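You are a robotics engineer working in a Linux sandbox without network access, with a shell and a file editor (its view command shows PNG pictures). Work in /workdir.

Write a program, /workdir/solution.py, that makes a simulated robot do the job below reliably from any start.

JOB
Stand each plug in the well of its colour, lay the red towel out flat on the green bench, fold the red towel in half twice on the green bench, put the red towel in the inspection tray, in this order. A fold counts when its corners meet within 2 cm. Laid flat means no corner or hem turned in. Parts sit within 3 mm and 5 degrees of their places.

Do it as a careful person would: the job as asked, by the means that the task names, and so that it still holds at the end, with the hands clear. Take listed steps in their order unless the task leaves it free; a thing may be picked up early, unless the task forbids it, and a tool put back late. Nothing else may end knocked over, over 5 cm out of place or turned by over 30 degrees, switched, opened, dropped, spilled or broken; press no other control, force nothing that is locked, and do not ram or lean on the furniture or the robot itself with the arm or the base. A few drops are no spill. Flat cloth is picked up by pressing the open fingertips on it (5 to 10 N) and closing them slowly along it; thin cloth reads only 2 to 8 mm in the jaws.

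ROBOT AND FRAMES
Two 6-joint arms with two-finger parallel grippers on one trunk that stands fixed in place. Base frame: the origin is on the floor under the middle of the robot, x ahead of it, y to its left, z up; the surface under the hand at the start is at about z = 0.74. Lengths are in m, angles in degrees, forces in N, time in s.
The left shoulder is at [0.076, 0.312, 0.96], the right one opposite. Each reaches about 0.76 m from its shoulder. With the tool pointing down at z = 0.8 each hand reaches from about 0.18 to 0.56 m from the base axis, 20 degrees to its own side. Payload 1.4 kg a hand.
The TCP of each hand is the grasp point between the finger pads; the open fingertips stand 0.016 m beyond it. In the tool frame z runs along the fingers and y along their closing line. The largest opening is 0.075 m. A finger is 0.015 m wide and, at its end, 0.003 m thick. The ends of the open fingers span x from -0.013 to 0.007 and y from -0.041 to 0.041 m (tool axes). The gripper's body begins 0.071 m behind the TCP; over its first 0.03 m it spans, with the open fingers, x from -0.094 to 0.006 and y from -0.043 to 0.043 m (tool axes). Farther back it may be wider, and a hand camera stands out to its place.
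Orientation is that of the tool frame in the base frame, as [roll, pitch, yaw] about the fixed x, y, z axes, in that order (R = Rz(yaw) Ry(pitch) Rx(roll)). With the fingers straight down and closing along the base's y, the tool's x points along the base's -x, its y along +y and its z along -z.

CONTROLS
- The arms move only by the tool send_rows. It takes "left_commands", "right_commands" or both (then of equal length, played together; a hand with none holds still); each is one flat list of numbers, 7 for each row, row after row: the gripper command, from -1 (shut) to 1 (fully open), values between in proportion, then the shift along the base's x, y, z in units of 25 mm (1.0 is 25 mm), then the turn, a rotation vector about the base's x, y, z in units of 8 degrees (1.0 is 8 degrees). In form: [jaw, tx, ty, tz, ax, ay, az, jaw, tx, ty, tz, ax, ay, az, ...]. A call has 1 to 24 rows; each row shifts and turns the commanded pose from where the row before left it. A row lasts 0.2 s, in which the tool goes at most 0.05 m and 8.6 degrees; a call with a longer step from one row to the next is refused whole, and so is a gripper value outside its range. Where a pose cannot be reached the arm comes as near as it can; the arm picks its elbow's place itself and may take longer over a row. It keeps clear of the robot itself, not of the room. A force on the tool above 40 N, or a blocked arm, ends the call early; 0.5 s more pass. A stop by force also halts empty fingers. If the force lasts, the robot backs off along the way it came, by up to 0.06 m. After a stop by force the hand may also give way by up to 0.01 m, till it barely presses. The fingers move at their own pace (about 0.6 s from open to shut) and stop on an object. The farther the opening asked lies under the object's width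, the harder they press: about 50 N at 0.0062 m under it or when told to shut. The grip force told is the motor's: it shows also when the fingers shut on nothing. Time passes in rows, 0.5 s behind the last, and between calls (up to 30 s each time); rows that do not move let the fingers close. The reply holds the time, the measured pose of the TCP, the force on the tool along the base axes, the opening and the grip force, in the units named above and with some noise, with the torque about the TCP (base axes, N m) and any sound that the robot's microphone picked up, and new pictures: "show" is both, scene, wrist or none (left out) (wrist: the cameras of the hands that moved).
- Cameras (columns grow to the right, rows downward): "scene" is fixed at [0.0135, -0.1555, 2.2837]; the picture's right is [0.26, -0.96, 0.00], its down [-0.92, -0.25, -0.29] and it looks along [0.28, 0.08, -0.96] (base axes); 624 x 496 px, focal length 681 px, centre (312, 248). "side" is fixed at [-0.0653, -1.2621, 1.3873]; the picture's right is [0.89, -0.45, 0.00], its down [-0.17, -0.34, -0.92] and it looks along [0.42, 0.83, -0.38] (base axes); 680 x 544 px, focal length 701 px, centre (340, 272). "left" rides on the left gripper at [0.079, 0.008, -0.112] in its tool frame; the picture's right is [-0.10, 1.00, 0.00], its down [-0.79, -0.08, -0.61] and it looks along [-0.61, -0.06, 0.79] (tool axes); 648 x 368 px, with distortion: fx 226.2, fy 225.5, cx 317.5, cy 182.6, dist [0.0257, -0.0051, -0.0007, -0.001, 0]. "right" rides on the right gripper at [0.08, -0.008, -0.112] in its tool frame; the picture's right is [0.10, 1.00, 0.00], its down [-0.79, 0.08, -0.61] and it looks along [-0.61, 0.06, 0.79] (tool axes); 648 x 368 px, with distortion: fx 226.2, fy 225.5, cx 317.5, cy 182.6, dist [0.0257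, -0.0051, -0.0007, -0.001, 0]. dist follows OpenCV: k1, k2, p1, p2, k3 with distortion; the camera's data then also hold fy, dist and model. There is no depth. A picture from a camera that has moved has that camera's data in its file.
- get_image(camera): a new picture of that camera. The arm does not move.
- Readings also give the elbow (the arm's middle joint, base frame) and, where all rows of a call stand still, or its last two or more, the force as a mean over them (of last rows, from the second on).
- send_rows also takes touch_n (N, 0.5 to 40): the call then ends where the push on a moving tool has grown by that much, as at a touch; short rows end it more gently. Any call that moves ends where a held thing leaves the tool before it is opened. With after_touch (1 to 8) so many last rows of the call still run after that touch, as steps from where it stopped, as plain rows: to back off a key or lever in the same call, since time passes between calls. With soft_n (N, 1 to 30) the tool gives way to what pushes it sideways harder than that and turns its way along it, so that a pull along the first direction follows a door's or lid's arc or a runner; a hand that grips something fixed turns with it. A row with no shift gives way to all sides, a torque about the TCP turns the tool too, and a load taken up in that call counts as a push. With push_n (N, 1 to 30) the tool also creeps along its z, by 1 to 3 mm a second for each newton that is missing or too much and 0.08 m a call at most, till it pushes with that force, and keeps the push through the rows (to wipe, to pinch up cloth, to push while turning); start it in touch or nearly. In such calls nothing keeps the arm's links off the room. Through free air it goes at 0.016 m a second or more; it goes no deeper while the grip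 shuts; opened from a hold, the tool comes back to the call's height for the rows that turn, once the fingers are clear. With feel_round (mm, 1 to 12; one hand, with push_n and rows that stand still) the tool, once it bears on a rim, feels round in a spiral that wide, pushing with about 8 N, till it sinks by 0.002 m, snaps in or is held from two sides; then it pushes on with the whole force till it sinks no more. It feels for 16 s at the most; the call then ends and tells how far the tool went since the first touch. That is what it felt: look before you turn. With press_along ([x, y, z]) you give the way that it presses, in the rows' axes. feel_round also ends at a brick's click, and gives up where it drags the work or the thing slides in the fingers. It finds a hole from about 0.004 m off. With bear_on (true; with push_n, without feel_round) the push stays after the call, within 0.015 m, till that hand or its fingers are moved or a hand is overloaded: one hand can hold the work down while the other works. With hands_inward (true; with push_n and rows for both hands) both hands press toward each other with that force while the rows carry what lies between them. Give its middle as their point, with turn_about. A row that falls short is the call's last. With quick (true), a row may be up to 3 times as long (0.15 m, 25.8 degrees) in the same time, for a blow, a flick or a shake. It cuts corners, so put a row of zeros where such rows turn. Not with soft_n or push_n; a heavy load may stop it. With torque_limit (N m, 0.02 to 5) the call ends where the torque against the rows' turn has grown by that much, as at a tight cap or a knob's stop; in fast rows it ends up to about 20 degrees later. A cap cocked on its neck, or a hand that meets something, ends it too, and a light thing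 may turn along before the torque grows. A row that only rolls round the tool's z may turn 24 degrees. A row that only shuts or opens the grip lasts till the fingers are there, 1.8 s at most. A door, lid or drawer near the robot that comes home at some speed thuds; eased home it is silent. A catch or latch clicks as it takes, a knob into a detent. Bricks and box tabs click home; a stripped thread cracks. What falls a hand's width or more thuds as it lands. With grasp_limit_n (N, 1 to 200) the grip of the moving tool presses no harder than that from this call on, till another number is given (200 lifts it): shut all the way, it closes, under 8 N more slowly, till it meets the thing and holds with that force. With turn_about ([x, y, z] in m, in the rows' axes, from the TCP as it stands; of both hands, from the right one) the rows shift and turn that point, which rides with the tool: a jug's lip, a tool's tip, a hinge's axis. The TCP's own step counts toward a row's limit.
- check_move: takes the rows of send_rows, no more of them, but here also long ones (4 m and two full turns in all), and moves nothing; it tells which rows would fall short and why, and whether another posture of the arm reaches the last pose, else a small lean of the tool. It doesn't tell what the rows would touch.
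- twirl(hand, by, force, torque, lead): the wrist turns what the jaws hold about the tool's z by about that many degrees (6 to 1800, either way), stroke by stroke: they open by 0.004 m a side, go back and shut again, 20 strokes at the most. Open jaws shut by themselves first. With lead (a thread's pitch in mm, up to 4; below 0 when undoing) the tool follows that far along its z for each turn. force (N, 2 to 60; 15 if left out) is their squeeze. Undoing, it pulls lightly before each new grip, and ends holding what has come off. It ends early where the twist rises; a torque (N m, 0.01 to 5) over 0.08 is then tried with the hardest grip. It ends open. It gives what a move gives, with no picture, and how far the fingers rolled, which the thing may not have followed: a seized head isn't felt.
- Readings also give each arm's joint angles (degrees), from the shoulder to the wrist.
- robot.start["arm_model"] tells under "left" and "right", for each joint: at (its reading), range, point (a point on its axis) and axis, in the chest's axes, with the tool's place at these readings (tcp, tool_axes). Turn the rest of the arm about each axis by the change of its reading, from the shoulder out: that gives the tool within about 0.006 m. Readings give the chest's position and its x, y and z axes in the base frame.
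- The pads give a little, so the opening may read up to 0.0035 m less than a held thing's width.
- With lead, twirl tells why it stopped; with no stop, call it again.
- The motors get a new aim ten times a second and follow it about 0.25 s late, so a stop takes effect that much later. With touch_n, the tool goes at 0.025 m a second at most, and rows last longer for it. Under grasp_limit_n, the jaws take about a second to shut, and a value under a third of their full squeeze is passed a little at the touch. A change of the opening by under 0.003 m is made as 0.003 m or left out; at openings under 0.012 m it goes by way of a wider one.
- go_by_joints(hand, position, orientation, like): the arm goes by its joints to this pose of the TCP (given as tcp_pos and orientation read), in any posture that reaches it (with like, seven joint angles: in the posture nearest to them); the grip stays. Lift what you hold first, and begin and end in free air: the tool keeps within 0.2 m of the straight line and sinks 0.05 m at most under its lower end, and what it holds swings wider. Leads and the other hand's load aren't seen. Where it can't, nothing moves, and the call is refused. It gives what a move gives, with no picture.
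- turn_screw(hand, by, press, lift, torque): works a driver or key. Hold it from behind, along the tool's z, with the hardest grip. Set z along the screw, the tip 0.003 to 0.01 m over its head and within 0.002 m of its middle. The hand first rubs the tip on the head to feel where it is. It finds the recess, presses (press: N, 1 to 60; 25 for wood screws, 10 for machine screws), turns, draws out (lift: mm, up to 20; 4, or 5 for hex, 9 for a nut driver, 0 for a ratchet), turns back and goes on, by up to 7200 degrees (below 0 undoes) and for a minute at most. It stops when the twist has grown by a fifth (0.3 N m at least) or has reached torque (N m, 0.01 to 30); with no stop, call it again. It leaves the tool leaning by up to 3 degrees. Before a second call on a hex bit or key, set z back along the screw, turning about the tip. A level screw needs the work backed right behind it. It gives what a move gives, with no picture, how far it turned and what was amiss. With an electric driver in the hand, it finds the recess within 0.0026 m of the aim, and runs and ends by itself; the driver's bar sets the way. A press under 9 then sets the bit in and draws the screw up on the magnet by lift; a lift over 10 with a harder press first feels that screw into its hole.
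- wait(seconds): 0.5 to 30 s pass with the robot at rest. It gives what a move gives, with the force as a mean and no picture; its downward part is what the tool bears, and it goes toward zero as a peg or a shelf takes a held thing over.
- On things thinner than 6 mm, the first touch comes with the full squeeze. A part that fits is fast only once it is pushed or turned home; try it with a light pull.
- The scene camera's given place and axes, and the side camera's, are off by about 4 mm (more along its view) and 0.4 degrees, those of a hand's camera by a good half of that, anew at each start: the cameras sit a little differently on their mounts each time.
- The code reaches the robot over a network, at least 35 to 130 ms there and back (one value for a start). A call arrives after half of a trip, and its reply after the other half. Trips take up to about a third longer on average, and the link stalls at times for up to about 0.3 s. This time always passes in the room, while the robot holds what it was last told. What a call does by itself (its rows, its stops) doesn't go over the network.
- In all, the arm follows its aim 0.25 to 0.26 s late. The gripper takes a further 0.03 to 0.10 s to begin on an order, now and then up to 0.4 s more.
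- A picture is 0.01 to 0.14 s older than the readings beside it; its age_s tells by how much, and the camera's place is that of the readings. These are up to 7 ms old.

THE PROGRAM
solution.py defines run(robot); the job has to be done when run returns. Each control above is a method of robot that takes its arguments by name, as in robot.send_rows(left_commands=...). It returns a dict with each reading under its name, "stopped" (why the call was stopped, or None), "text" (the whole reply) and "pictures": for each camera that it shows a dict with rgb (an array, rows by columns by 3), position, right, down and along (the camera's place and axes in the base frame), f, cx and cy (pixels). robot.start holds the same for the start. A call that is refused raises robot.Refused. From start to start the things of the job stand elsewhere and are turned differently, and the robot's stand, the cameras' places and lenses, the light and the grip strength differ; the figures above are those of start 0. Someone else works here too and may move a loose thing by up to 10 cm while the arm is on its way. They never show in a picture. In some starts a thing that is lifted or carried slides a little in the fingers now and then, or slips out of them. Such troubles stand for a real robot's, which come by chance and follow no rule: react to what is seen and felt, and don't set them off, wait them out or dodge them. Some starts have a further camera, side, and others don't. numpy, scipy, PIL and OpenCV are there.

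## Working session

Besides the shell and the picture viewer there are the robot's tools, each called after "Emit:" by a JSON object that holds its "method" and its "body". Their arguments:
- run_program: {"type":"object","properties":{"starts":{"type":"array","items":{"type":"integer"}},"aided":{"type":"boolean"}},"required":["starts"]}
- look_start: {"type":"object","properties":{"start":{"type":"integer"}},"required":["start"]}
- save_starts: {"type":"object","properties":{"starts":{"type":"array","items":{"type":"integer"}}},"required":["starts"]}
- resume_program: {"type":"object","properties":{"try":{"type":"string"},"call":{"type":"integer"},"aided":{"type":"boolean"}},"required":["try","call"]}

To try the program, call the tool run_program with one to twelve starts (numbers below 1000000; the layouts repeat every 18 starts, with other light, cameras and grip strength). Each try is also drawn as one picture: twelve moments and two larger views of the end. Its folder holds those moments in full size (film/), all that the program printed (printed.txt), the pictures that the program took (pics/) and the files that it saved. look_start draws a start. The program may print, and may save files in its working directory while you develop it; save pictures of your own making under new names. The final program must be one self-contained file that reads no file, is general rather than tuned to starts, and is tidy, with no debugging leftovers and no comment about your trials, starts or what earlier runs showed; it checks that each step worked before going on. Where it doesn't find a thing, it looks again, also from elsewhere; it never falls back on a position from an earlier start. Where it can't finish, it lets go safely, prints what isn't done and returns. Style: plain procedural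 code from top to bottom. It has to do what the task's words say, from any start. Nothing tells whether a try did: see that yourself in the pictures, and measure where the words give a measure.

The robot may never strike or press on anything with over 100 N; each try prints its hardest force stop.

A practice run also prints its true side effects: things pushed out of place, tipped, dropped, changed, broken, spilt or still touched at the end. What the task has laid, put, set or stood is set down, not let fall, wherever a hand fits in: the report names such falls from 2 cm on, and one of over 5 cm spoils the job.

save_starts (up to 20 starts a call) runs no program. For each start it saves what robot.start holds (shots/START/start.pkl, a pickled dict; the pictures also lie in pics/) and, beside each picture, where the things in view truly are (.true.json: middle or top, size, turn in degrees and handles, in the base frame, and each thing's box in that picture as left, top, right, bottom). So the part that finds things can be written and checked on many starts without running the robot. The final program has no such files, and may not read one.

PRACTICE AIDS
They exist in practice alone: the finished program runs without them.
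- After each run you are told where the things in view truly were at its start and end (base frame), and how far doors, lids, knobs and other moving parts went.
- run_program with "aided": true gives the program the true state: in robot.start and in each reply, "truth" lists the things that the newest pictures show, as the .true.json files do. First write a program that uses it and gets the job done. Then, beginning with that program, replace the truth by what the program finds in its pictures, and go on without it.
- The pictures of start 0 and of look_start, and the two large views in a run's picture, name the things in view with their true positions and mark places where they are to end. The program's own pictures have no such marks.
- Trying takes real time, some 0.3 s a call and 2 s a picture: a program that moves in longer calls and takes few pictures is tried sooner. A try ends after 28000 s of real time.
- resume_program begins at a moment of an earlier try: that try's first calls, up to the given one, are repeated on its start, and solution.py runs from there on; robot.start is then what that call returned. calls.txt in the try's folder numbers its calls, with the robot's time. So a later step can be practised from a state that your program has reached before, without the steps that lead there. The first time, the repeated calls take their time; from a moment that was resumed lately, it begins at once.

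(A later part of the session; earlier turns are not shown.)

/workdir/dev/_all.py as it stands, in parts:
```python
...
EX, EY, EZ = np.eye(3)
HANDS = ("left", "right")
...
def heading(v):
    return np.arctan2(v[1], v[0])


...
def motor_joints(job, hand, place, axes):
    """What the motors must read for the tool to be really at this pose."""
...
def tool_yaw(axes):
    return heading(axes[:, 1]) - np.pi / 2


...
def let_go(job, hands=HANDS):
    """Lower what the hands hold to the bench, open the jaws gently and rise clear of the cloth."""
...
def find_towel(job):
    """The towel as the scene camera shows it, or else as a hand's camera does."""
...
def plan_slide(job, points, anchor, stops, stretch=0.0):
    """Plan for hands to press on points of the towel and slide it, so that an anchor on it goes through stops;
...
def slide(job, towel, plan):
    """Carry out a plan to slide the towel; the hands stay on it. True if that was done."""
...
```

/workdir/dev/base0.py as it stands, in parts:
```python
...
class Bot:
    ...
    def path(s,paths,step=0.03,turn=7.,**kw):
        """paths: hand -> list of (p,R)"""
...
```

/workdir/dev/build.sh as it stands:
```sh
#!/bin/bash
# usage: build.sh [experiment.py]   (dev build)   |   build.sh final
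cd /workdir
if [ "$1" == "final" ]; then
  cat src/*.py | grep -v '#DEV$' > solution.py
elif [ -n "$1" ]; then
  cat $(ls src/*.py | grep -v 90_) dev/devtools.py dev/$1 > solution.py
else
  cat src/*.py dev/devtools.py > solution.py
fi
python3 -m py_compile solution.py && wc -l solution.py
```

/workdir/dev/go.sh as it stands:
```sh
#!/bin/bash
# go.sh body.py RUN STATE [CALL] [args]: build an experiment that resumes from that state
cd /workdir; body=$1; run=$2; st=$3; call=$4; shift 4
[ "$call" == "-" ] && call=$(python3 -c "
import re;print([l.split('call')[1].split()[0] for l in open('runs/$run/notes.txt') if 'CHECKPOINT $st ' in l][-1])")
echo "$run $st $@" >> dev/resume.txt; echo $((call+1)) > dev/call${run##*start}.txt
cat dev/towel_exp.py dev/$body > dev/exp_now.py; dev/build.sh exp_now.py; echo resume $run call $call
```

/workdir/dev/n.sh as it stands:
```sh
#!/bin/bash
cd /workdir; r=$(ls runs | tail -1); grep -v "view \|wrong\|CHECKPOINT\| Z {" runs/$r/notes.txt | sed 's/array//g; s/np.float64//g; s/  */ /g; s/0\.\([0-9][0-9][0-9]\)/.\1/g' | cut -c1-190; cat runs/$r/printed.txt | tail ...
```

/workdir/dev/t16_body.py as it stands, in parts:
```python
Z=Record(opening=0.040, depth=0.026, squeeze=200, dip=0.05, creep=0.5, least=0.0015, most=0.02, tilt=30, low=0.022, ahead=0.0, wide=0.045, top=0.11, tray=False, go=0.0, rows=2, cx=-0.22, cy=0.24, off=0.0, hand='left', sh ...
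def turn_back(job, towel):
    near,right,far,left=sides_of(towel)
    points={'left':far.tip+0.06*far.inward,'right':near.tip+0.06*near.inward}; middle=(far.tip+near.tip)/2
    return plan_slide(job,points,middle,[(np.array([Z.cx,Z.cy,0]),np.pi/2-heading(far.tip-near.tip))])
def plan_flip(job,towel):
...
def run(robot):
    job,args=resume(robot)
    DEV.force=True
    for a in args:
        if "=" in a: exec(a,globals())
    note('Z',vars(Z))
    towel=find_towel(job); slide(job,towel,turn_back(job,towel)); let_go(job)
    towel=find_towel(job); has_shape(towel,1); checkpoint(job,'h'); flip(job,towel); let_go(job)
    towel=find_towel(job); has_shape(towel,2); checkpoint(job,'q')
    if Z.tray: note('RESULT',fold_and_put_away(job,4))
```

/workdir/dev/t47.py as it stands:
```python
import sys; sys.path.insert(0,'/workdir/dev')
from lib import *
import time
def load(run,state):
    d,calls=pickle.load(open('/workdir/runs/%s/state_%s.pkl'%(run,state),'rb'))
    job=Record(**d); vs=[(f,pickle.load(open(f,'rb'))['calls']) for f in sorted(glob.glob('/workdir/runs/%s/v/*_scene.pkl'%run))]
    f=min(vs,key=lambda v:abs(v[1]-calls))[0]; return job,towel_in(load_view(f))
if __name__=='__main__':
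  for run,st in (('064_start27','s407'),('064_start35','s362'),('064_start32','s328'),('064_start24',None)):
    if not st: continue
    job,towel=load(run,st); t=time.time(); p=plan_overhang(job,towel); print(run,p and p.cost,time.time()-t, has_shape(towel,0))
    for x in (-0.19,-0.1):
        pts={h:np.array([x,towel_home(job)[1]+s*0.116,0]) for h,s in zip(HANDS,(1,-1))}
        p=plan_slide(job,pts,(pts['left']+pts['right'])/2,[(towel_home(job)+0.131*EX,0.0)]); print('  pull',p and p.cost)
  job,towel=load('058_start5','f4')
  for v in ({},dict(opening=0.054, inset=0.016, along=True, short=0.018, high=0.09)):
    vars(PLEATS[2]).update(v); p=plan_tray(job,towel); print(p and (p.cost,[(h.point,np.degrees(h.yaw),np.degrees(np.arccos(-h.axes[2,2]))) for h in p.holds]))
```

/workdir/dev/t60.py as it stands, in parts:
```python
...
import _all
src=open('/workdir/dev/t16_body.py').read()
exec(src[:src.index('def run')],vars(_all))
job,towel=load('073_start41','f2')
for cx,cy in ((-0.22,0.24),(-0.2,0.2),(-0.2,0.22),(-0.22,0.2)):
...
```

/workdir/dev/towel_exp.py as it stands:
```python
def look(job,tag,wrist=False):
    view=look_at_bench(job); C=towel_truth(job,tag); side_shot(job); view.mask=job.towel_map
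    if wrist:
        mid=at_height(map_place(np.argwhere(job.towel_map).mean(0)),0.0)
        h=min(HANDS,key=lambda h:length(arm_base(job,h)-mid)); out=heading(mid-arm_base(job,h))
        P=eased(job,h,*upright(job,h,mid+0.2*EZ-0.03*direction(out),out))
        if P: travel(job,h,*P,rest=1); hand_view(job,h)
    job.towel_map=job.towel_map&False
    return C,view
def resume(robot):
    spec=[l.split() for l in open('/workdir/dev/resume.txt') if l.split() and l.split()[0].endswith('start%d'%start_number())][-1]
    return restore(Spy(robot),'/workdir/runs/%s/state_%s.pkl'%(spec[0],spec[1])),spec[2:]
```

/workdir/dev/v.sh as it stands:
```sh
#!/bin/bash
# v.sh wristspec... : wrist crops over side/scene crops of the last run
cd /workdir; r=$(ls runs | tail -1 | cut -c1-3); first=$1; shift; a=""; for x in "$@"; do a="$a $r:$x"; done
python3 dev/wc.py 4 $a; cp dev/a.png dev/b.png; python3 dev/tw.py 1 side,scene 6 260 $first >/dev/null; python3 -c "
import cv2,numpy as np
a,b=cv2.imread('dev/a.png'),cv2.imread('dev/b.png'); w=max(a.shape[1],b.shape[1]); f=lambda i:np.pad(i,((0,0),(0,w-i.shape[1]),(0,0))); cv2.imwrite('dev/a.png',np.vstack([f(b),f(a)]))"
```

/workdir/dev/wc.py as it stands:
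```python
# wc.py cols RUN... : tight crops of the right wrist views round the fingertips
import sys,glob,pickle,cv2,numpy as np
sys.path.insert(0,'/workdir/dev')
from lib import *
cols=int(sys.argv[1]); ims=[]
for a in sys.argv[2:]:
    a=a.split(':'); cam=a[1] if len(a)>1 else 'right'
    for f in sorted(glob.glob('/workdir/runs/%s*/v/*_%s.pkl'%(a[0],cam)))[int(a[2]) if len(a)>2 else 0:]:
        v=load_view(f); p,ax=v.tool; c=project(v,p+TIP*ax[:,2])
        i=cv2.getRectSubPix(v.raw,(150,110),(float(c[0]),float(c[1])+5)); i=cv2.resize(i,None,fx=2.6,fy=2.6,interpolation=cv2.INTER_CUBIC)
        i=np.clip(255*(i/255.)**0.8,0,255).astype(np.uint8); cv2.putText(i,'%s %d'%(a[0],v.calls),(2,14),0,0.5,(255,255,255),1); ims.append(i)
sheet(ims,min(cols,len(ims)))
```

View /workdir/dev/a.png

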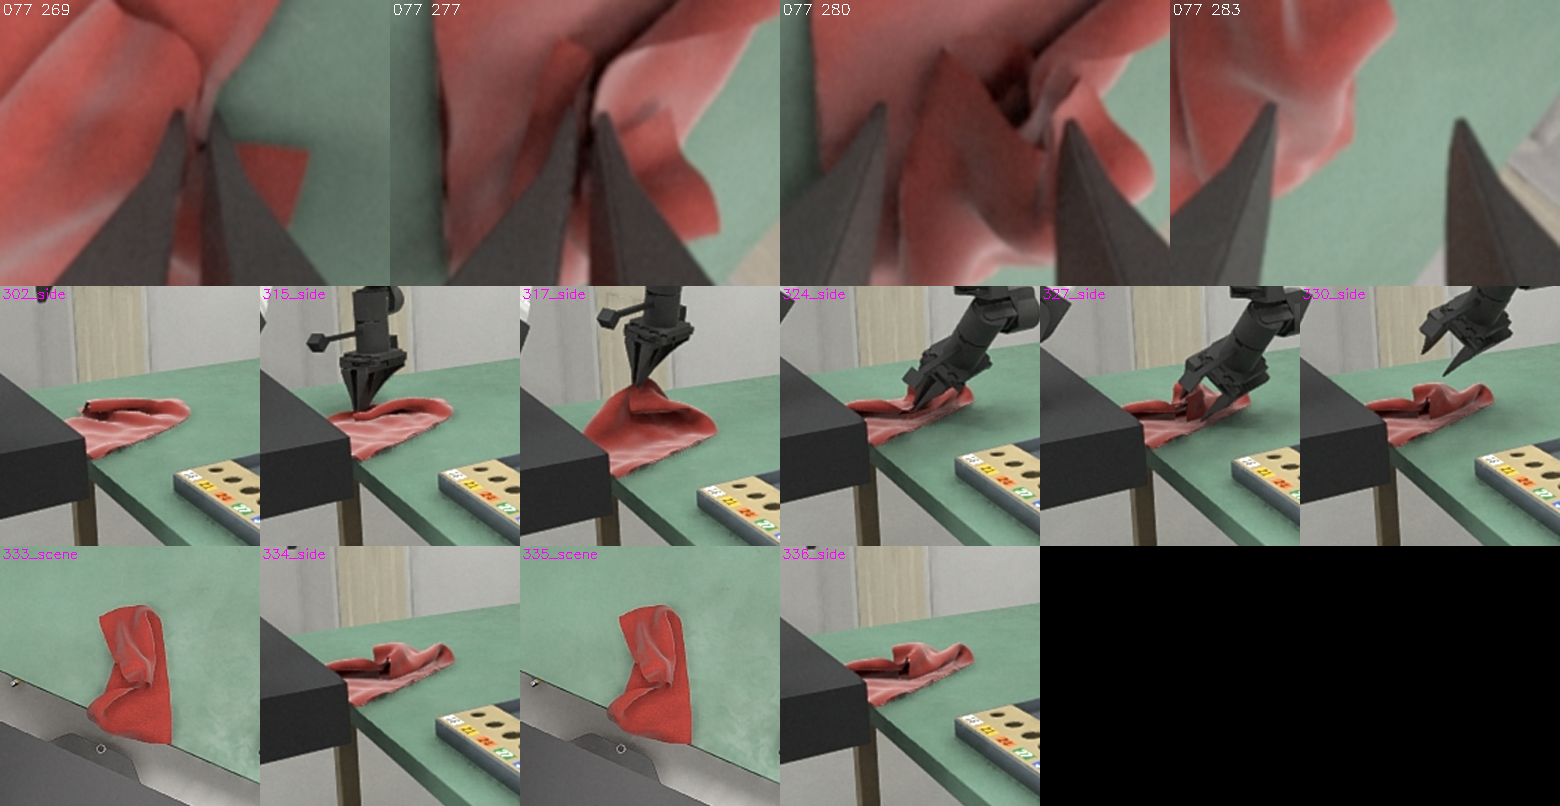

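```bash
cd /workdir && sed -n '232,252p' runs/077_start41/calls.txt | tr '\n' ';'; echo; head -12 runs/077_start41/notes.txt | cut -c1-200 | tail -9; cat > dev/t62.py <<'E'
import sys; sys.path.insert(0,'/workdir/dev')
from t47 import *
import _all
src=open('/workdir/dev/t16_body.py').read()
exec(src[:src.index('def run')],vars(_all))
job,towel=load('073_start41','f2')
for cx,cy in ((-0.21,0.07),(-0.2,0.19)):
    _all.Z.cx,_all.Z.cy=cx,cy; p=_all.turn_back(job,towel)
    for h in HANDS:
        pl,ax=p.starts[h]; print(h,pl,ax[:,2],np.degrees(tool_yaw(ax)),np.degrees(motor_joints(job,h,pl,ax)),np.degrees(motor_joints(job,h,pl+0.11*EZ,ax)))
E
python3 dev/t62.py
```

```text
232 424.9 s wait;233 424.9 s get_image;234 425.2 s get_image;235 428.7 s send_rows;236 429.8 s send_rows;237 429.9 s get_image;238 434.8 s send_rows;239 435.5 s send_rows;240 435.6 s get_image;241 436.5 s send_rows;242 437.2 s send_rows;243 438.0 s send_rows;244 439.1 s send_rows;245 439.9 s send_rows;246 440.8 s send_rows;247 441.6 s send_rows;248 442.3 s send_rows;249 443.7 s send_rows;250 449.0 s send_rows;251 454.2 s send_rows;252 456.4 s send_rows;
[237]   wrong 0.0
[240] view right agree 49 surprise 0.3 [ 0.095  0.207 -0.075] [-0.065 -0.1   -0.022]
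[240]   wrong 0.0
[249] slide 2.618 {'left': np.float64(0.0067462567097674), 'right': np.float64(0.10423370378046194)}
[251] slid left [-0.208  0.186  0.018] F [3.8, -0.2, 6.9] w 0.0698 0.0 
[251] slid right [-0.21  -0.047  0.05 ] F [-1.4, 0.0, 0.4] w 0.0698 0.1 
[256] TOWEL look [-0.111  0.228  0.001 -0.107  0.223  0.001 -0.345 -0.004  0.001 -0.339 -0.003  0.001] open 0.37 top 0.036 gaps [  6. 330. 325. 329. 324.   6.]
[257] CHECKPOINT h call 257 clock 466.7
[257] PLAN 0.136 [(array([-0.271,  0.213,  0.   ]), 28, 3)] [-0.135  0.659 -0.74 ] [-0.251  0.071  0.   ]
left [-0.053  0.186  0.018] [ 0.402 -0.243 -0.883] -30.132397382332453 [-30.877  63.287  60.371  28.075   1.743  -1.133] [-30.752  56.548  47.773  47.379   1.8    -1.022]
right [-0.281  0.173  0.02 ] [ 0.  0. -1.] 0.0 [44.771 45.002 93.362 39.632 -1.916 42.186] [44.527 34.764 83.478 59.667 -1.914 41.942]
left [-0.053  0.186  0.018] [ 0.402 -0.243 -0.883] -3.060921406148491 [-28.475  62.252  63.228  26.306   2.838 -28.995] [-28.356  54.764  51.828  45.157   2.892 -28.89 ]
right [-0.281  0.173  0.02 ] [ 0.  0. -1.] -29.999999999999993 [43.121 41.587 99.907 36.573 -1.897 70.536] [42.87  30.543 90.246 57.179 -1.894 70.285]
```

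```bash
cd /workdir && python3 - <<'E'
p='dev/t16_body.py'; s=open(p).read()
s=s.replace("""    points={'left':far.tip+0.06*far.inward,'right':near.tip+0.06*near.inward}; middle=(far.tip+near.tip)/2
    return plan_slide(job,points,middle,[(np.array([Z.cx,Z.cy,0]),np.pi/2-heading(far.tip-near.tip))])""","""    points={'left':left.tip+0.06*left.inward,'right':right.tip+0.06*right.inward}; middle=(left.tip+right.tip)/2
    return plan_slide(job,points,middle,[(np.array([Z.cx,Z.cy,0]),0.0)],0.006)""")
s=s.replace("    towel=find_towel(job); slide(job,towel,turn_back(job,towel)); let_go(job)\n","    if Z.cy: towel=find_towel(job); slide(job,towel,turn_back(job,towel)); let_go(job)\n")
s=s.replace("cx=-0.22, cy=0.24","cx=-0.22, cy=None")
open(p,'w').write(s)
E
dev/go.sh t16_body.py 073_start41 f1 - "Z.cx=-0.21;Z.cy=0.07;Z.hand='right';Z.tilt=45;Z.tray=True"
```

```text
2597 solution.py
resume 073_start41 call 212
```

Emit:
{"method": "resume_program", "body": {"try": "073_start41", "call": 212, "aided": true}}

```text
start 41: the program ran to its end; ended at 491 s after 72 calls; force stops 0; side effects: kt white on the floor; kt yellow on the floor; kt orange on the floor; kt green on the floor; kt blue on the floor; kt black on the floor; picture: runs/078_start41/film.png
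truly, at the start (base frame, m): white setting plug middle [0.359, 0.187, 0.768], turned -33.0 degrees; yellow setting plug middle [0.316, 0.2, 0.768], turned -112.0 degrees; orange setting plug middle [0.542, 0.149, 0.768], turned 27.0 degrees; green setting plug middle [0.463, 0.13, 0.768], turned -95.0 degrees; blue setting plug middle [0.477, 0.247, 0.768], turned -91.0 degrees; black setting plug middle [0.356, 0.131, 0.768], turned -125.0 degrees; red towel middle [0.462, -0.087, 0.76], its own corners [[0.484, -0.096, 0.741], [0.523, -0.2, 0.755], [0.392, -0.033, 0.741], [0.467, 0.024, 0.741]], 21% lying open; green bench top [0.598, -0.18, 0.74], turned -90.0 degrees; inspection tray top [0.497, -0.47, 0.744], turned -90.0 degrees; inspection tray middle [0.458, -0.47, 0.752], turned -90.0 degrees
truly, at the end (base frame, m): yellow setting plug middle [0.302, 0.302, 0.01], turned 57.0 degrees; red towel middle [0.461, -0.395, 0.758], its own corners [[0.544, -0.506, 0.745], [0.531, -0.466, 0.746], [0.477, -0.319, 0.742], [0.479, -0.311, 0.741]], 32% lying open; green bench top [0.598, -0.18, 0.74], turned -90.0 degrees; inspection tray top [0.497, -0.47, 0.744], turned -90.0 degrees; inspection tray middle [0.458, -0.47, 0.752], turned -90.0 degrees
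```

```bash
cd /workdir; dev/n.sh; dev/v.sh 4 right:2
```

```text
[214] TOWEL look [-.118 0.35 .001 -.113 .348 .002 -.115 -.003 .001 -.113 .002 .001] open 0.5 top 0.01 gaps [ 5. 353. 348. 351. 346. 5.]
[228] slide 0.0 {'left': (.0018897726419253719), 'right': (.00223717398162028)}
[229] slid left [-.213 .192 .018] F [-2.6, 3.4, 4.3] w .0698 0.1 
[229] slid right [-.213 -.046 .019] F [2.6, 2.8, 8.1] w .0694 0.2 
[234] TOWEL look [-.126 .248 .001 -.122 .246 .002 -0.13 -.107 .001 -.128 -.102 .001] open 0.51 top 0.01 gaps [ 5. 355. 350. 353. 348. 5.]
[235] SHAPE 1 0.5 [174.295 175.715 353.332 355.07 ] 7.4237
[235] PLAN .8119 [(([-0.21 , .244, 0. ]), -2, 12)] [ .167 .643 -.747] [-.216 -.078 0. ]
[246] pinched right [-.208 .233 .018] F [-1.8, -0.2, 9.7] w .0022 57.1 [-.204 .232 .002]
[248] TOWEL pinch [-.148 .262 .003 -.144 .258 .004 -0.13 -.096 .001 -.129 -.091 .001] open 0.48 top .023 gaps [ 6. 358. 354. 354. 349. 5.]
[248] at right [-.208 .233 .018] F [-1.8, -0.2, 9.7] w .0022 57.1 [-.204 .232 .002]
[250] TOWEL top [-0.2 .055 .064 -.193 .039 .044 -0.13 -.096 .001 -.129 -.091 .001] open 0.32 top .108 gaps [ 27. 178. 174. 155. 151. 5.]
[255] TOWEL laid [-.171 -.075 .004 -.173 -.028 .005 -.129 -.098 .001 -.127 -.094 .001] open 0.25 top 0.04 gaps [47. 48. 48. 83. 81. 4.]
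[255] at right [-.219 -.088 .033] F [-1.2, -0.4, 0.5] w .0019 56.8 [-.216 -.077 .021]
[258] TOWEL opened [-0.17 -.075 .004 -.172 -.026 .005 -.129 -.098 .001 -.127 -.094 .001] open 0.25 top .038 gaps [49. 47. 47. 84. 82. 4.]
[258] at right [-.218 -.088 .033] F [-1.6, 0.4, 0.9] w .045 0.0 [-.216 -.078 .021]
[261] TOWEL risen [-0.17 -.075 .004 -.172 -.026 .005 -.129 -.098 .001 -.127 -.094 .001] open 0.25 top .038 gaps [49. 47. 47. 84. 82. 4.]
[261] at right [-.219 -.087 .102] F [0.3, -0.2, -1.6] w .045 0.1 [-.217 -.077 0.09 ]
[263] TOWEL look [-0.17 -.075 .004 -.172 -.026 .005 -.129 -.098 .001 -.127 -.094 .001] open 0.25 top .038 gaps [49. 47. 47. 84. 82. 4.]
[264] SHAPE 2 .247 [173.931 174.133 175.872 176.354] 7.5048
[265] TOWEL look [-0.17 -.075 .004 -.172 -.026 .005 -.129 -.098 .001 -.127 -.094 .001] open 0.25 top .038 gaps [49. 47. 47. 84. 82. 4.]
[266] SHAPE 2 .247 [173.952 174.049 175.798 176.374] 7.4744
[271] STOP stopped in row 3 (right hand): the force on the tool changed by as much as was asked; the commanded pose now l
[273] pinched right [-.209 -.057 .018] F [-1.4, -0.8, 8.3] w .0025 56.9 [-.197 -.056 .008]
[275] carried right [-.113 -.257 .077] F [-1.9, 1.4, 0.2] w .0025 57.2 [-.102 -0.25 .067] -24.4644
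[276] TOWEL carried [-.072 -.268 .023 -.074 -.221 .007 -.128 -.126 .001 -.126 -0.12 .001] open 0.27 top .082 gaps [ 50. 154. 159. 109. 114. 6.]
[277] carried right [-.093 -.355 .035] F [1.2, -1.9, 0.4] w .0025 56.7 [-.086 -.349 .022] -23.9543
[278] TOWEL carried [-.054 -.326 .005 -.067 -.286 .006 -.121 -.139 .002 -.119 -.131 .001] open 0.31 top .044 gaps [ 42. 199. 206. 157. 164. 8.]
[283] TOWEL look [-.054 -.326 .005 -.067 -.286 .006 -.121 -.139 .002 -.119 -.131 .001] open 0.32 top .044 gaps [ 42. 199. 206. 157. 164. 8.]
[284] IN TRAY False [-26.283 66.638 0. ]
[284] RESULT True
```

View /workdir/dev/a.png

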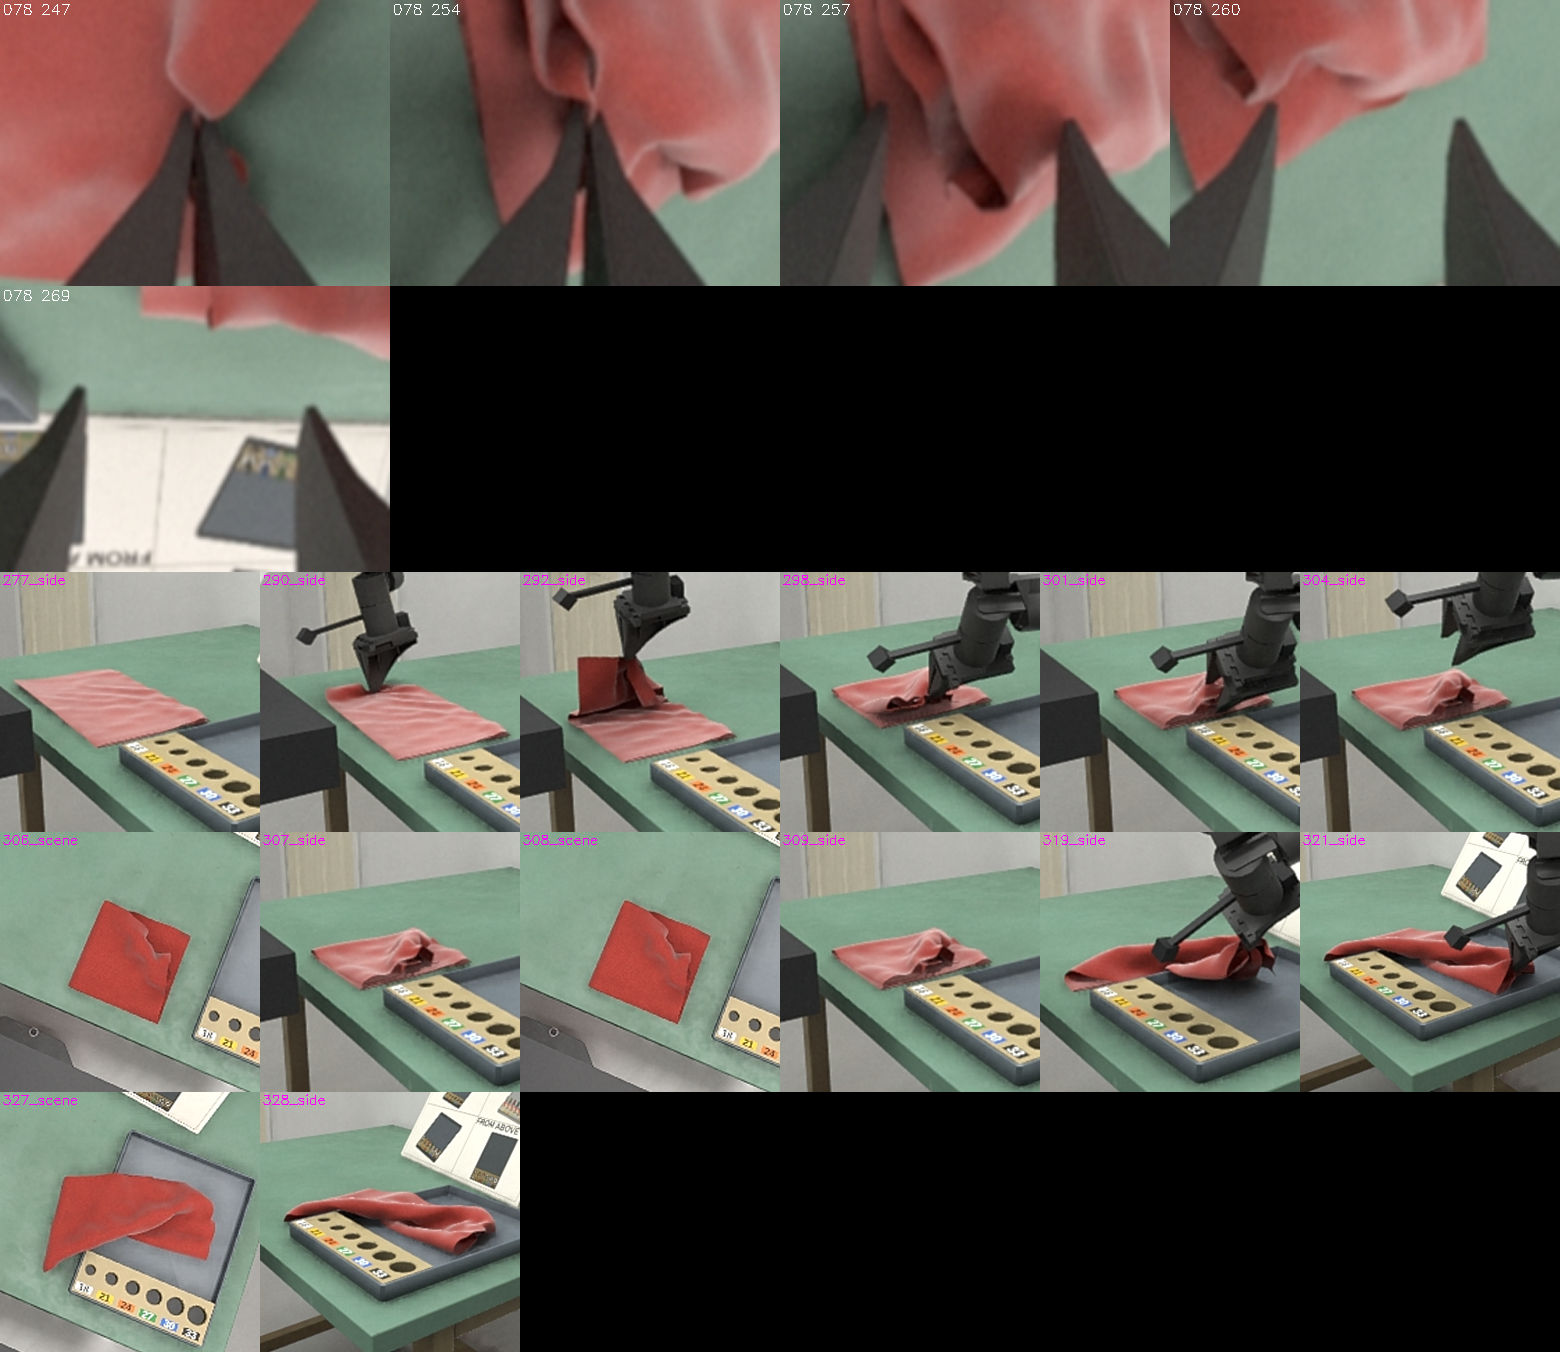

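```bash
cd /workdir; wc -l src/*; cat src/76_fold*; cat dev/t16_body.py
```

```text
    77 src/00_head.py
   136 src/10_geometry.py
   102 src/20_arm.py
   205 src/30_views.py
   225 src/40_motion.py
   199 src/50_calibrate.py
   181 src/55_handles.py
   121 src/60_plugs.py
   283 src/62_plug_moves.py
   218 src/70_cloth_moves.py
   152 src/72_outline.py
   194 src/74_spread.py
   177 src/75_slide.py
   189 src/76_fold.py
    49 src/90_run.py
  2508 total


# ---------------------------------------------------------------- folding the towel and putting it away

# For each fold and for the way into the tray: how wide the jaws begin, their squeeze, the least and the most that
# they read with all layers flat between them, and how far inside the edge the pleat is taken.
PLEATS = (Record(opening=0.042, squeeze=25, least=0.0012, most=0.02, inset=0.014, shift=0.002, slack=0.002, lean=0, creep=0.0, dip=0.0),
          Record(opening=0.044, squeeze=25, least=0.0027, most=0.008, inset=0.013, shift=0.001, slack=0.004, lean=0, creep=0.0, dip=0.0),
          Record(opening=0.056, squeeze=200, least=0.003, most=0.03, inset=0.014, along=False, short=0.026, high=0.08, low=0.018, creep=0.5, dip=0.08, slack=0.0))
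LAY_TILT = np.radians(46)


def pleat_holds(job, around, hand, point, closing, pleat, least_lean=0, facing=None):
    """Ways to pinch up a pleat across a line through a point, with all leans that will do."""
    spot = Record(point=point, closing=heading(closing), facing=heading(closing if facing is None else facing), opening=pleat.opening, cost=0.0)
    holds = [hold for lean in (0, 12, 22, 30, 38, 46, 54) if lean >= least_lean for hold in pinch_holds(job, around, hand, [spot], [lean])]
    return [Record(**{**vars(hold), "axes": dipped(hold.axes, closing, pleat.dip)}) for hold in holds]


def hold_pose(hold):
    return ground_place(hold.point, hold.axes), hold.axes


def carry_keys(holds, way, stops, tilt, slack):
    """Keys that lift a pleat to the first stop's height, turn it square to a way, and lead its middle through the stops.
    The fingers tilt to point back along the way. Two hands leave some slack between them."""
    turned = rotation(EZ * wrapped(2 * (heading(way) - holds[0].facing)) / 2)
    tips = [hold_pose(hold)[0] + TIP * hold.axes[:, 2] for hold in holds]
    middle, keys = np.mean(tips, 0), {}
    for hold, point in zip(holds, tips):
        aside = at_height(point - middle - slack / 2 * unit(point - middle), 0.0)
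        keys[hold.hand] = [(at_height(middle + aside, height), hold.axes) for height in (0.04, stops[0][2])]
        keys[hold.hand] += [(stop + turned @ aside, rotation(np.cross(EZ, way) * tilt) @ turned @ hold.axes) for stop in stops]
    return keys


def best_carry(job, choices, way, stops, tilt=0.0, slack=0.0):
    """The best plan to lead a pleat through stops, from choices of holds for one hand or for both; or None."""
    plans = []
    for holds in choices:
        keys = carry_keys(holds, way, stops, tilt, slack)
        strain = sum(ramp(reach(job, hand, point - TIP * axes[:, 2], axes), 6, -30) for hand in keys for point, axes in keys[hand][1::2])
        balls = [arm_balls(job, hold.hand, motor_joints(job, hold.hand, *hold_pose(hold)), hold.opening) for hold in holds]
        gap = arm_gap(*balls) if len(balls) == 2 else 1.0
        if gap > 0.008:
            plans.append(Record(cost=sum(hold.cost for hold in holds) + 6 * strain + 4 * ramp(gap, 0.025, 0.008),
                                holds=holds, way=way, keys=keys, starts={hold.hand: hold_pose(hold) for hold in holds}))
    for plan in sorted(plans, key=lambda plan: plan.cost)[:40]:
        plan.paths = tip_paths(job, plan.keys, plan.starts)
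        if plan.paths:
            return plan
    return None


def take_pleats(job, towel, plan, pleat):
    """Pinch up the pleats of a plan gently, which keeps their layers in place. If a pleat lacks a layer or has jammed,
    they are smoothed out again. True if the pleats are held."""
    poses = approach(job, towel, plan.starts, pleat.opening)
    if not poses:
        return False
    creeps = {hold.hand: pleat.creep * direction(hold.closing) for hold in plan.holds}
    press(job, poses, FIRM_PUSH)
    rub(job, creeps, 0.0, pleat.squeeze)
    side_shot(job, True); towel_truth(job, "pleat"); [job.robot.get_image(camera=hand) for hand in poses if DEV.wrist]  #DEV
    if pleat.least < job.reply["right_grip_width"] < pleat.most and all(job.reply[hand + "_grip_width"] > 0.0012 for hand in poses):
        return True
    rub(job, creeps, pleat.opening)
    return False


def carry(job, plan, smooth=None):
    """Lift the pleats that the hands hold, lead them along a plan's paths and let go."""
    hands, across = list(plan.paths), np.cross(EZ, direction(plan.holds[0].closing))
    offsets = {hand: (pose(job, hand)[0] - plan.starts[hand][0]) @ across * across for hand in hands}
    heights = np.array([place[2] + TIP * axes[2, 2] for place, axes in plan.paths[hands[0]]])
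    tops = np.flatnonzero((heights[:-1] > heights.max() - 0.002) & (np.diff(heights) < -0.002)) + 1
    for part, rest in zip(map(slice, [0, *tops], [*tops, None]), [5] * len(tops) + [1]):
        pursue(job, {hand: [(place + offsets[hand], axes) for place, axes in plan.paths[hand][part]] for hand in hands}, speed=0.08, rest=rest)
        [state(job, hand, "  carried", tip(job, hand), np.degrees(np.arcsin(pose(job, hand)[1][:, 2] @ plan.way))) for hand in hands]  #DEV
        side_shot(job, True); towel_truth(job, "carried")  #DEV
    if smooth:
        send(job, {hand: [[jaw(job, hand), 0, 0, 0, 0, 0, 0]] * 5 for hand in hands}, push_n=FIRM_PUSH, press_along=[0, 0, -1])
        rub(job, dict.fromkeys(hands, -smooth.creep * plan.way), smooth.opening + 0.01)
        return go_vertically(job, hands[0], 0.07)
    set_jaws(job, hands, 0.016, rows=2)
    ends = {hand: pose(job, hand) for hand in hands}
    move(job, {hand: [(place + 0.02 * plan.way + up * EZ, axes) for up in (0.012, 0.07)] for hand, (place, axes) in ends.items()}, speed=0.06)


def fold_sides(towel, folds):
    """The two sides whose middles the next fold joins, the left one first."""
    sides = sides_of(towel)
    first = 1 if folds == 0 or sides[1].span + sides[3].span > sides[0].span + sides[2].span else 0
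    return sorted(sides[first::2], key=lambda side: side.inward[1])


def plan_fold(job, towel, folds, pleat=None):
    """Both hands lift the towel by the line of the fold, so that it hangs in half, and lay it down toward the robot."""
    around, pleat, sides = surroundings(job), pleat or PLEATS[folds], fold_sides(towel, folds)
    ahead = unit(np.cross(sides[0].tip - sides[1].tip, EZ))
    choices = list(itertools.product(*(pleat_holds(job, around, hand, side.tip + pleat.inset * side.inward + pleat.shift * ahead, ahead, pleat)
                                       for hand, side in zip(HANDS, sides))))
    end = np.array([max(between_arms(job)[0] + 0.255, -0.29), towel_home(job)[1], 0.0])
    depth, run = (TOWEL_SIDE - pleat.opening) / 2 + 0.006, min(lay_lane(job, TOWEL_SIDE)[0][0] - end[0], 0.32)
    ways = ([at_height(end + to_go * EX, height) for to_go, height in
             ((run - less, depth + 0.03), (run - less, depth + 0.001), (0.135, depth - 0.018), (0.035, 0.022), (0.0, 0.012))] for less in (0.0, 0.04, 0.08))
    return next(filter(None, (best_carry(job, choices, -EX, stops, LAY_TILT, pleat.slack) for stops in ways)), None)


def plan_turn(job, towel):
    """Plan to turn the half towel so that its long sides lie to the left and the right, with the hems at the right."""
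    ends = fold_sides(towel, 0)
    points = {hand: end.tip + 0.06 * end.inward for hand, end in zip(HANDS, ends)}
    square, middle = wrapped(np.pi / 2 - heading(ends[0].tip - ends[1].tip)), (ends[0].tip + ends[1].tip) / 2
    plans = (plan_slide(job, points, middle, [(towel_home(job) - 0.01 * EX, square - turn)]) for turn in np.radians([90, 75, 60]))
    return next(filter(None, plans), None)


def plan_entry(job, towel):
    """Plan to bring the folded towel beside the tray, with its last fold, the near side, toward that."""
    near, _, far, _ = sides_of(towel)
    way = rotation(EZ * job.rack[2]) @ -EY
    entry = in_rack(job.rack, [TRAY_AHEAD, TRAY_HALF + 0.07, 0.0]) - TOWEL_SIDE / 4 * way
    middle, turn = (near.tip + far.tip) / 2, wrapped(heading(-way) - heading(near.inward))
    plans = [plan_slide(job, {hand: middle}, middle, [(entry - 0.03 * way, turn), (entry, turn)]) for hand in HANDS]
    return min(filter(None, plans), key=lambda plan: plan.cost, default=None)


def plan_tray(job, towel):
    """One hand takes the folded edge that faces the tray, and draws the towel in over the rim."""
    around, pleat, side = surroundings(job), PLEATS[2], sides_of(towel)[1]
    way, depth = rotation(EZ * job.rack[2]) @ -EY, 2 * (towel.middle - side.tip) @ side.inward
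    end = in_rack(job.rack, [TRAY_AHEAD, 0.0, 0.0]) + (depth / 2 - pleat.short) * way
    stops = [at_height(end - back * way, z) for back, z in ((0.22, pleat.high), (0.10, pleat.high), (0.03, 0.045), (0.0, 0.028), (0.0, pleat.low))]
    closing = np.cross(EZ, side.inward) if pleat.along else side.inward
    choices = [[hold] for hand in HANDS for hold in pleat_holds(job, around, hand, side.tip + pleat.inset * side.inward, closing, pleat, 0, side.inward)]
    return best_carry(job, choices, way, stops, np.radians(30))


def is_in_tray(job, towel):
    local = (towel.outline - in_rack(job.rack, [TRAY_AHEAD, 0.0, 0.0])) @ rotation(EZ * job.rack[2])
    return np.abs(local).max() < TRAY_HALF + 0.004


def fold(job, towel, folds, attempt):
    pleat = PLEATS[folds]
    plan = plan_fold(job, towel, folds, pleat)
    note("FOLD", folds, plan and (plan.cost, [(h.point, round(np.degrees(wrapped(h.yaw))), round(np.degrees(np.arccos(min(1, -h.axes[2, 2]))))) for h in plan.holds]))  #DEV
    if plan is None:
        raise Trouble("the towel cannot be folded where it lies")
    if not take_pleats(job, towel, plan, pleat):
        return False
    carry(job, plan)
    return True


def draw_into_tray(job, towel):
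    plan = plan_tray(job, towel)
    if plan is None:
        raise Trouble("the towel cannot be drawn into the tray from where it lies")
    if not take_pleats(job, towel, plan, PLEATS[2]):
        return False
    carry(job, plan)
    return True


def fold_and_put_away(job, first=0):
    """From flat, go through the steps for as long as the towel keeps the shape that it should have. True if it ends in the tray."""
    steps = [(0, lambda towel: fold(job, towel, 0, attempt)),
             (1, lambda towel: slide(job, towel, plan_turn(job, towel))),
             (1, lambda towel: fold(job, towel, 1, attempt)),
             (2, lambda towel: slide(job, towel, plan_entry(job, towel))),
             (2, lambda towel: draw_into_tray(job, towel))]
    for index, (folds, step) in list(enumerate(steps))[first:DEV.last]:
        for attempt in range(4):
            towel = find_towel(job)
            checkpoint(job, "f%d" % index)  #DEV
            if folds and not has_shape(towel, folds) and not (DEV.force and about_right(towel, folds)):
                return False
            done = step(towel)
            let_go(job)
            if done:
                break
        else:
            return False
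    towel = find_towel(job)
    checkpoint(job, "end")  #DEV
    note("IN TRAY", is_in_tray(job, towel), (towel.middle - in_rack(job.rack, [TRAY_AHEAD, 0.0, 0.0])) * 1000)  #DEV
    return (has_shape(towel, 2) and is_in_tray(job, towel)) or DEV.force
Z=Record(opening=0.040, depth=0.026, squeeze=200, dip=0.05, creep=0.5, least=0.0015, most=0.02, tilt=30, low=0.022, ahead=0.0, wide=0.045, top=0.11, tray=False, go=0.0, rows=2, cx=-0.22, cy=None, off=0.0, hand='left', shots=True)
def turn_back(job, towel):
    near,right,far,left=sides_of(towel)
    points={'left':left.tip+0.06*left.inward,'right':right.tip+0.06*right.inward}; middle=(left.tip+right.tip)/2
    return plan_slide(job,points,middle,[(np.array([Z.cx,Z.cy,0]),0.0)],0.006)
def plan_flip(job,towel):
    around=surroundings(job); near,right,far,left=sides_of(towel)
    a,b=(left,right); way=unit(b.tip-a.tip)
    pin=a.tip+Z.depth*a.inward+Z.off*near.inward; end=b.tip+(Z.depth-Z.ahead)*b.inward+Z.off*near.inward
    plans=[]
    for h in pleat_holds(job,around,Z.hand,pin-Z.opening/2*a.inward,a.inward,Z):
        keys=[(at_height(pin+share*(end-pin),z),rotation(np.cross(EZ,way)*np.radians(Z.tilt)*t)@h.axes) for share,z,t in ((0.02,0.03,0),(0.2,0.8*Z.top,0.3),(0.5,Z.top,0.7),(0.8,0.7*Z.top,1),(0.96,Z.low+0.012,1),(1,Z.low,1))]
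        plans.append(Record(cost=h.cost,holds=[h],way=way,keys={h.hand:keys},starts={h.hand:hold_pose(h)},end=end))
    for plan in sorted(plans,key=lambda p:p.cost)[:12]:
        plan.paths=tip_paths(job,plan.keys,plan.starts)
        if plan.paths:
            note('PLAN',plan.cost,[(h.point,round(np.degrees(wrapped(h.yaw))),round(np.degrees(np.arccos(min(1,-h.axes[2,2]))))) for h in plan.holds],plan.paths[Z.hand][-1][1][:,2],plan.end)
            return plan
    note('NOPLAN',len(plans))
def shot(job,tag):
    if Z.shots: hand_view(job,Z.hand); side_shot(job,True); towel_truth(job,tag)
    state(job,Z.hand,'  at',tip(job,Z.hand))
def flip(job,towel):
    plan=plan_flip(job,towel); h=Z.hand
    if not take_pleats(job,towel,plan,Z): return
    shot(job,'pinch'); path=plan.paths[h]; n=len(path)
    pursue(job,{h:path[:n//2]},speed=0.10,rest=1); side_shot(job,True); towel_truth(job,'top')
    pursue(job,{h:path[n//2:-1]},speed=0.10,rest=1); settle(job,h,*path[-1]); shot(job,'laid')
    set_jaws(job,h,Z.wide,rows=Z.rows); shot(job,'opened')
    p,a=pose(job,h)
    move(job,{h:[(p+Z.go*plan.way+up*EZ,a) for up in (0.01,0.07)]},speed=0.06); shot(job,'risen')
def take_pleats(job, towel, plan, pleat):
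    poses = approach(job, towel, plan.starts, pleat.opening)
    creeps = {hold.hand: pleat.creep * direction(hold.closing) for hold in plan.holds}
    press(job, poses, FIRM_PUSH); rub(job, creeps, 0.0, pleat.squeeze); return True
def run(robot):
    job,args=resume(robot)
    DEV.force=True
    for a in args:
        if "=" in a: exec(a,globals())
    note('Z',vars(Z))
    if Z.cy: towel=find_towel(job); slide(job,towel,turn_back(job,towel)); let_go(job)
    towel=find_towel(job); has_shape(towel,1); checkpoint(job,'h'); flip(job,towel); let_go(job)
    towel=find_towel(job); has_shape(towel,2); checkpoint(job,'q')
    if Z.tray: note('RESULT',fold_and_put_away(job,4))
```

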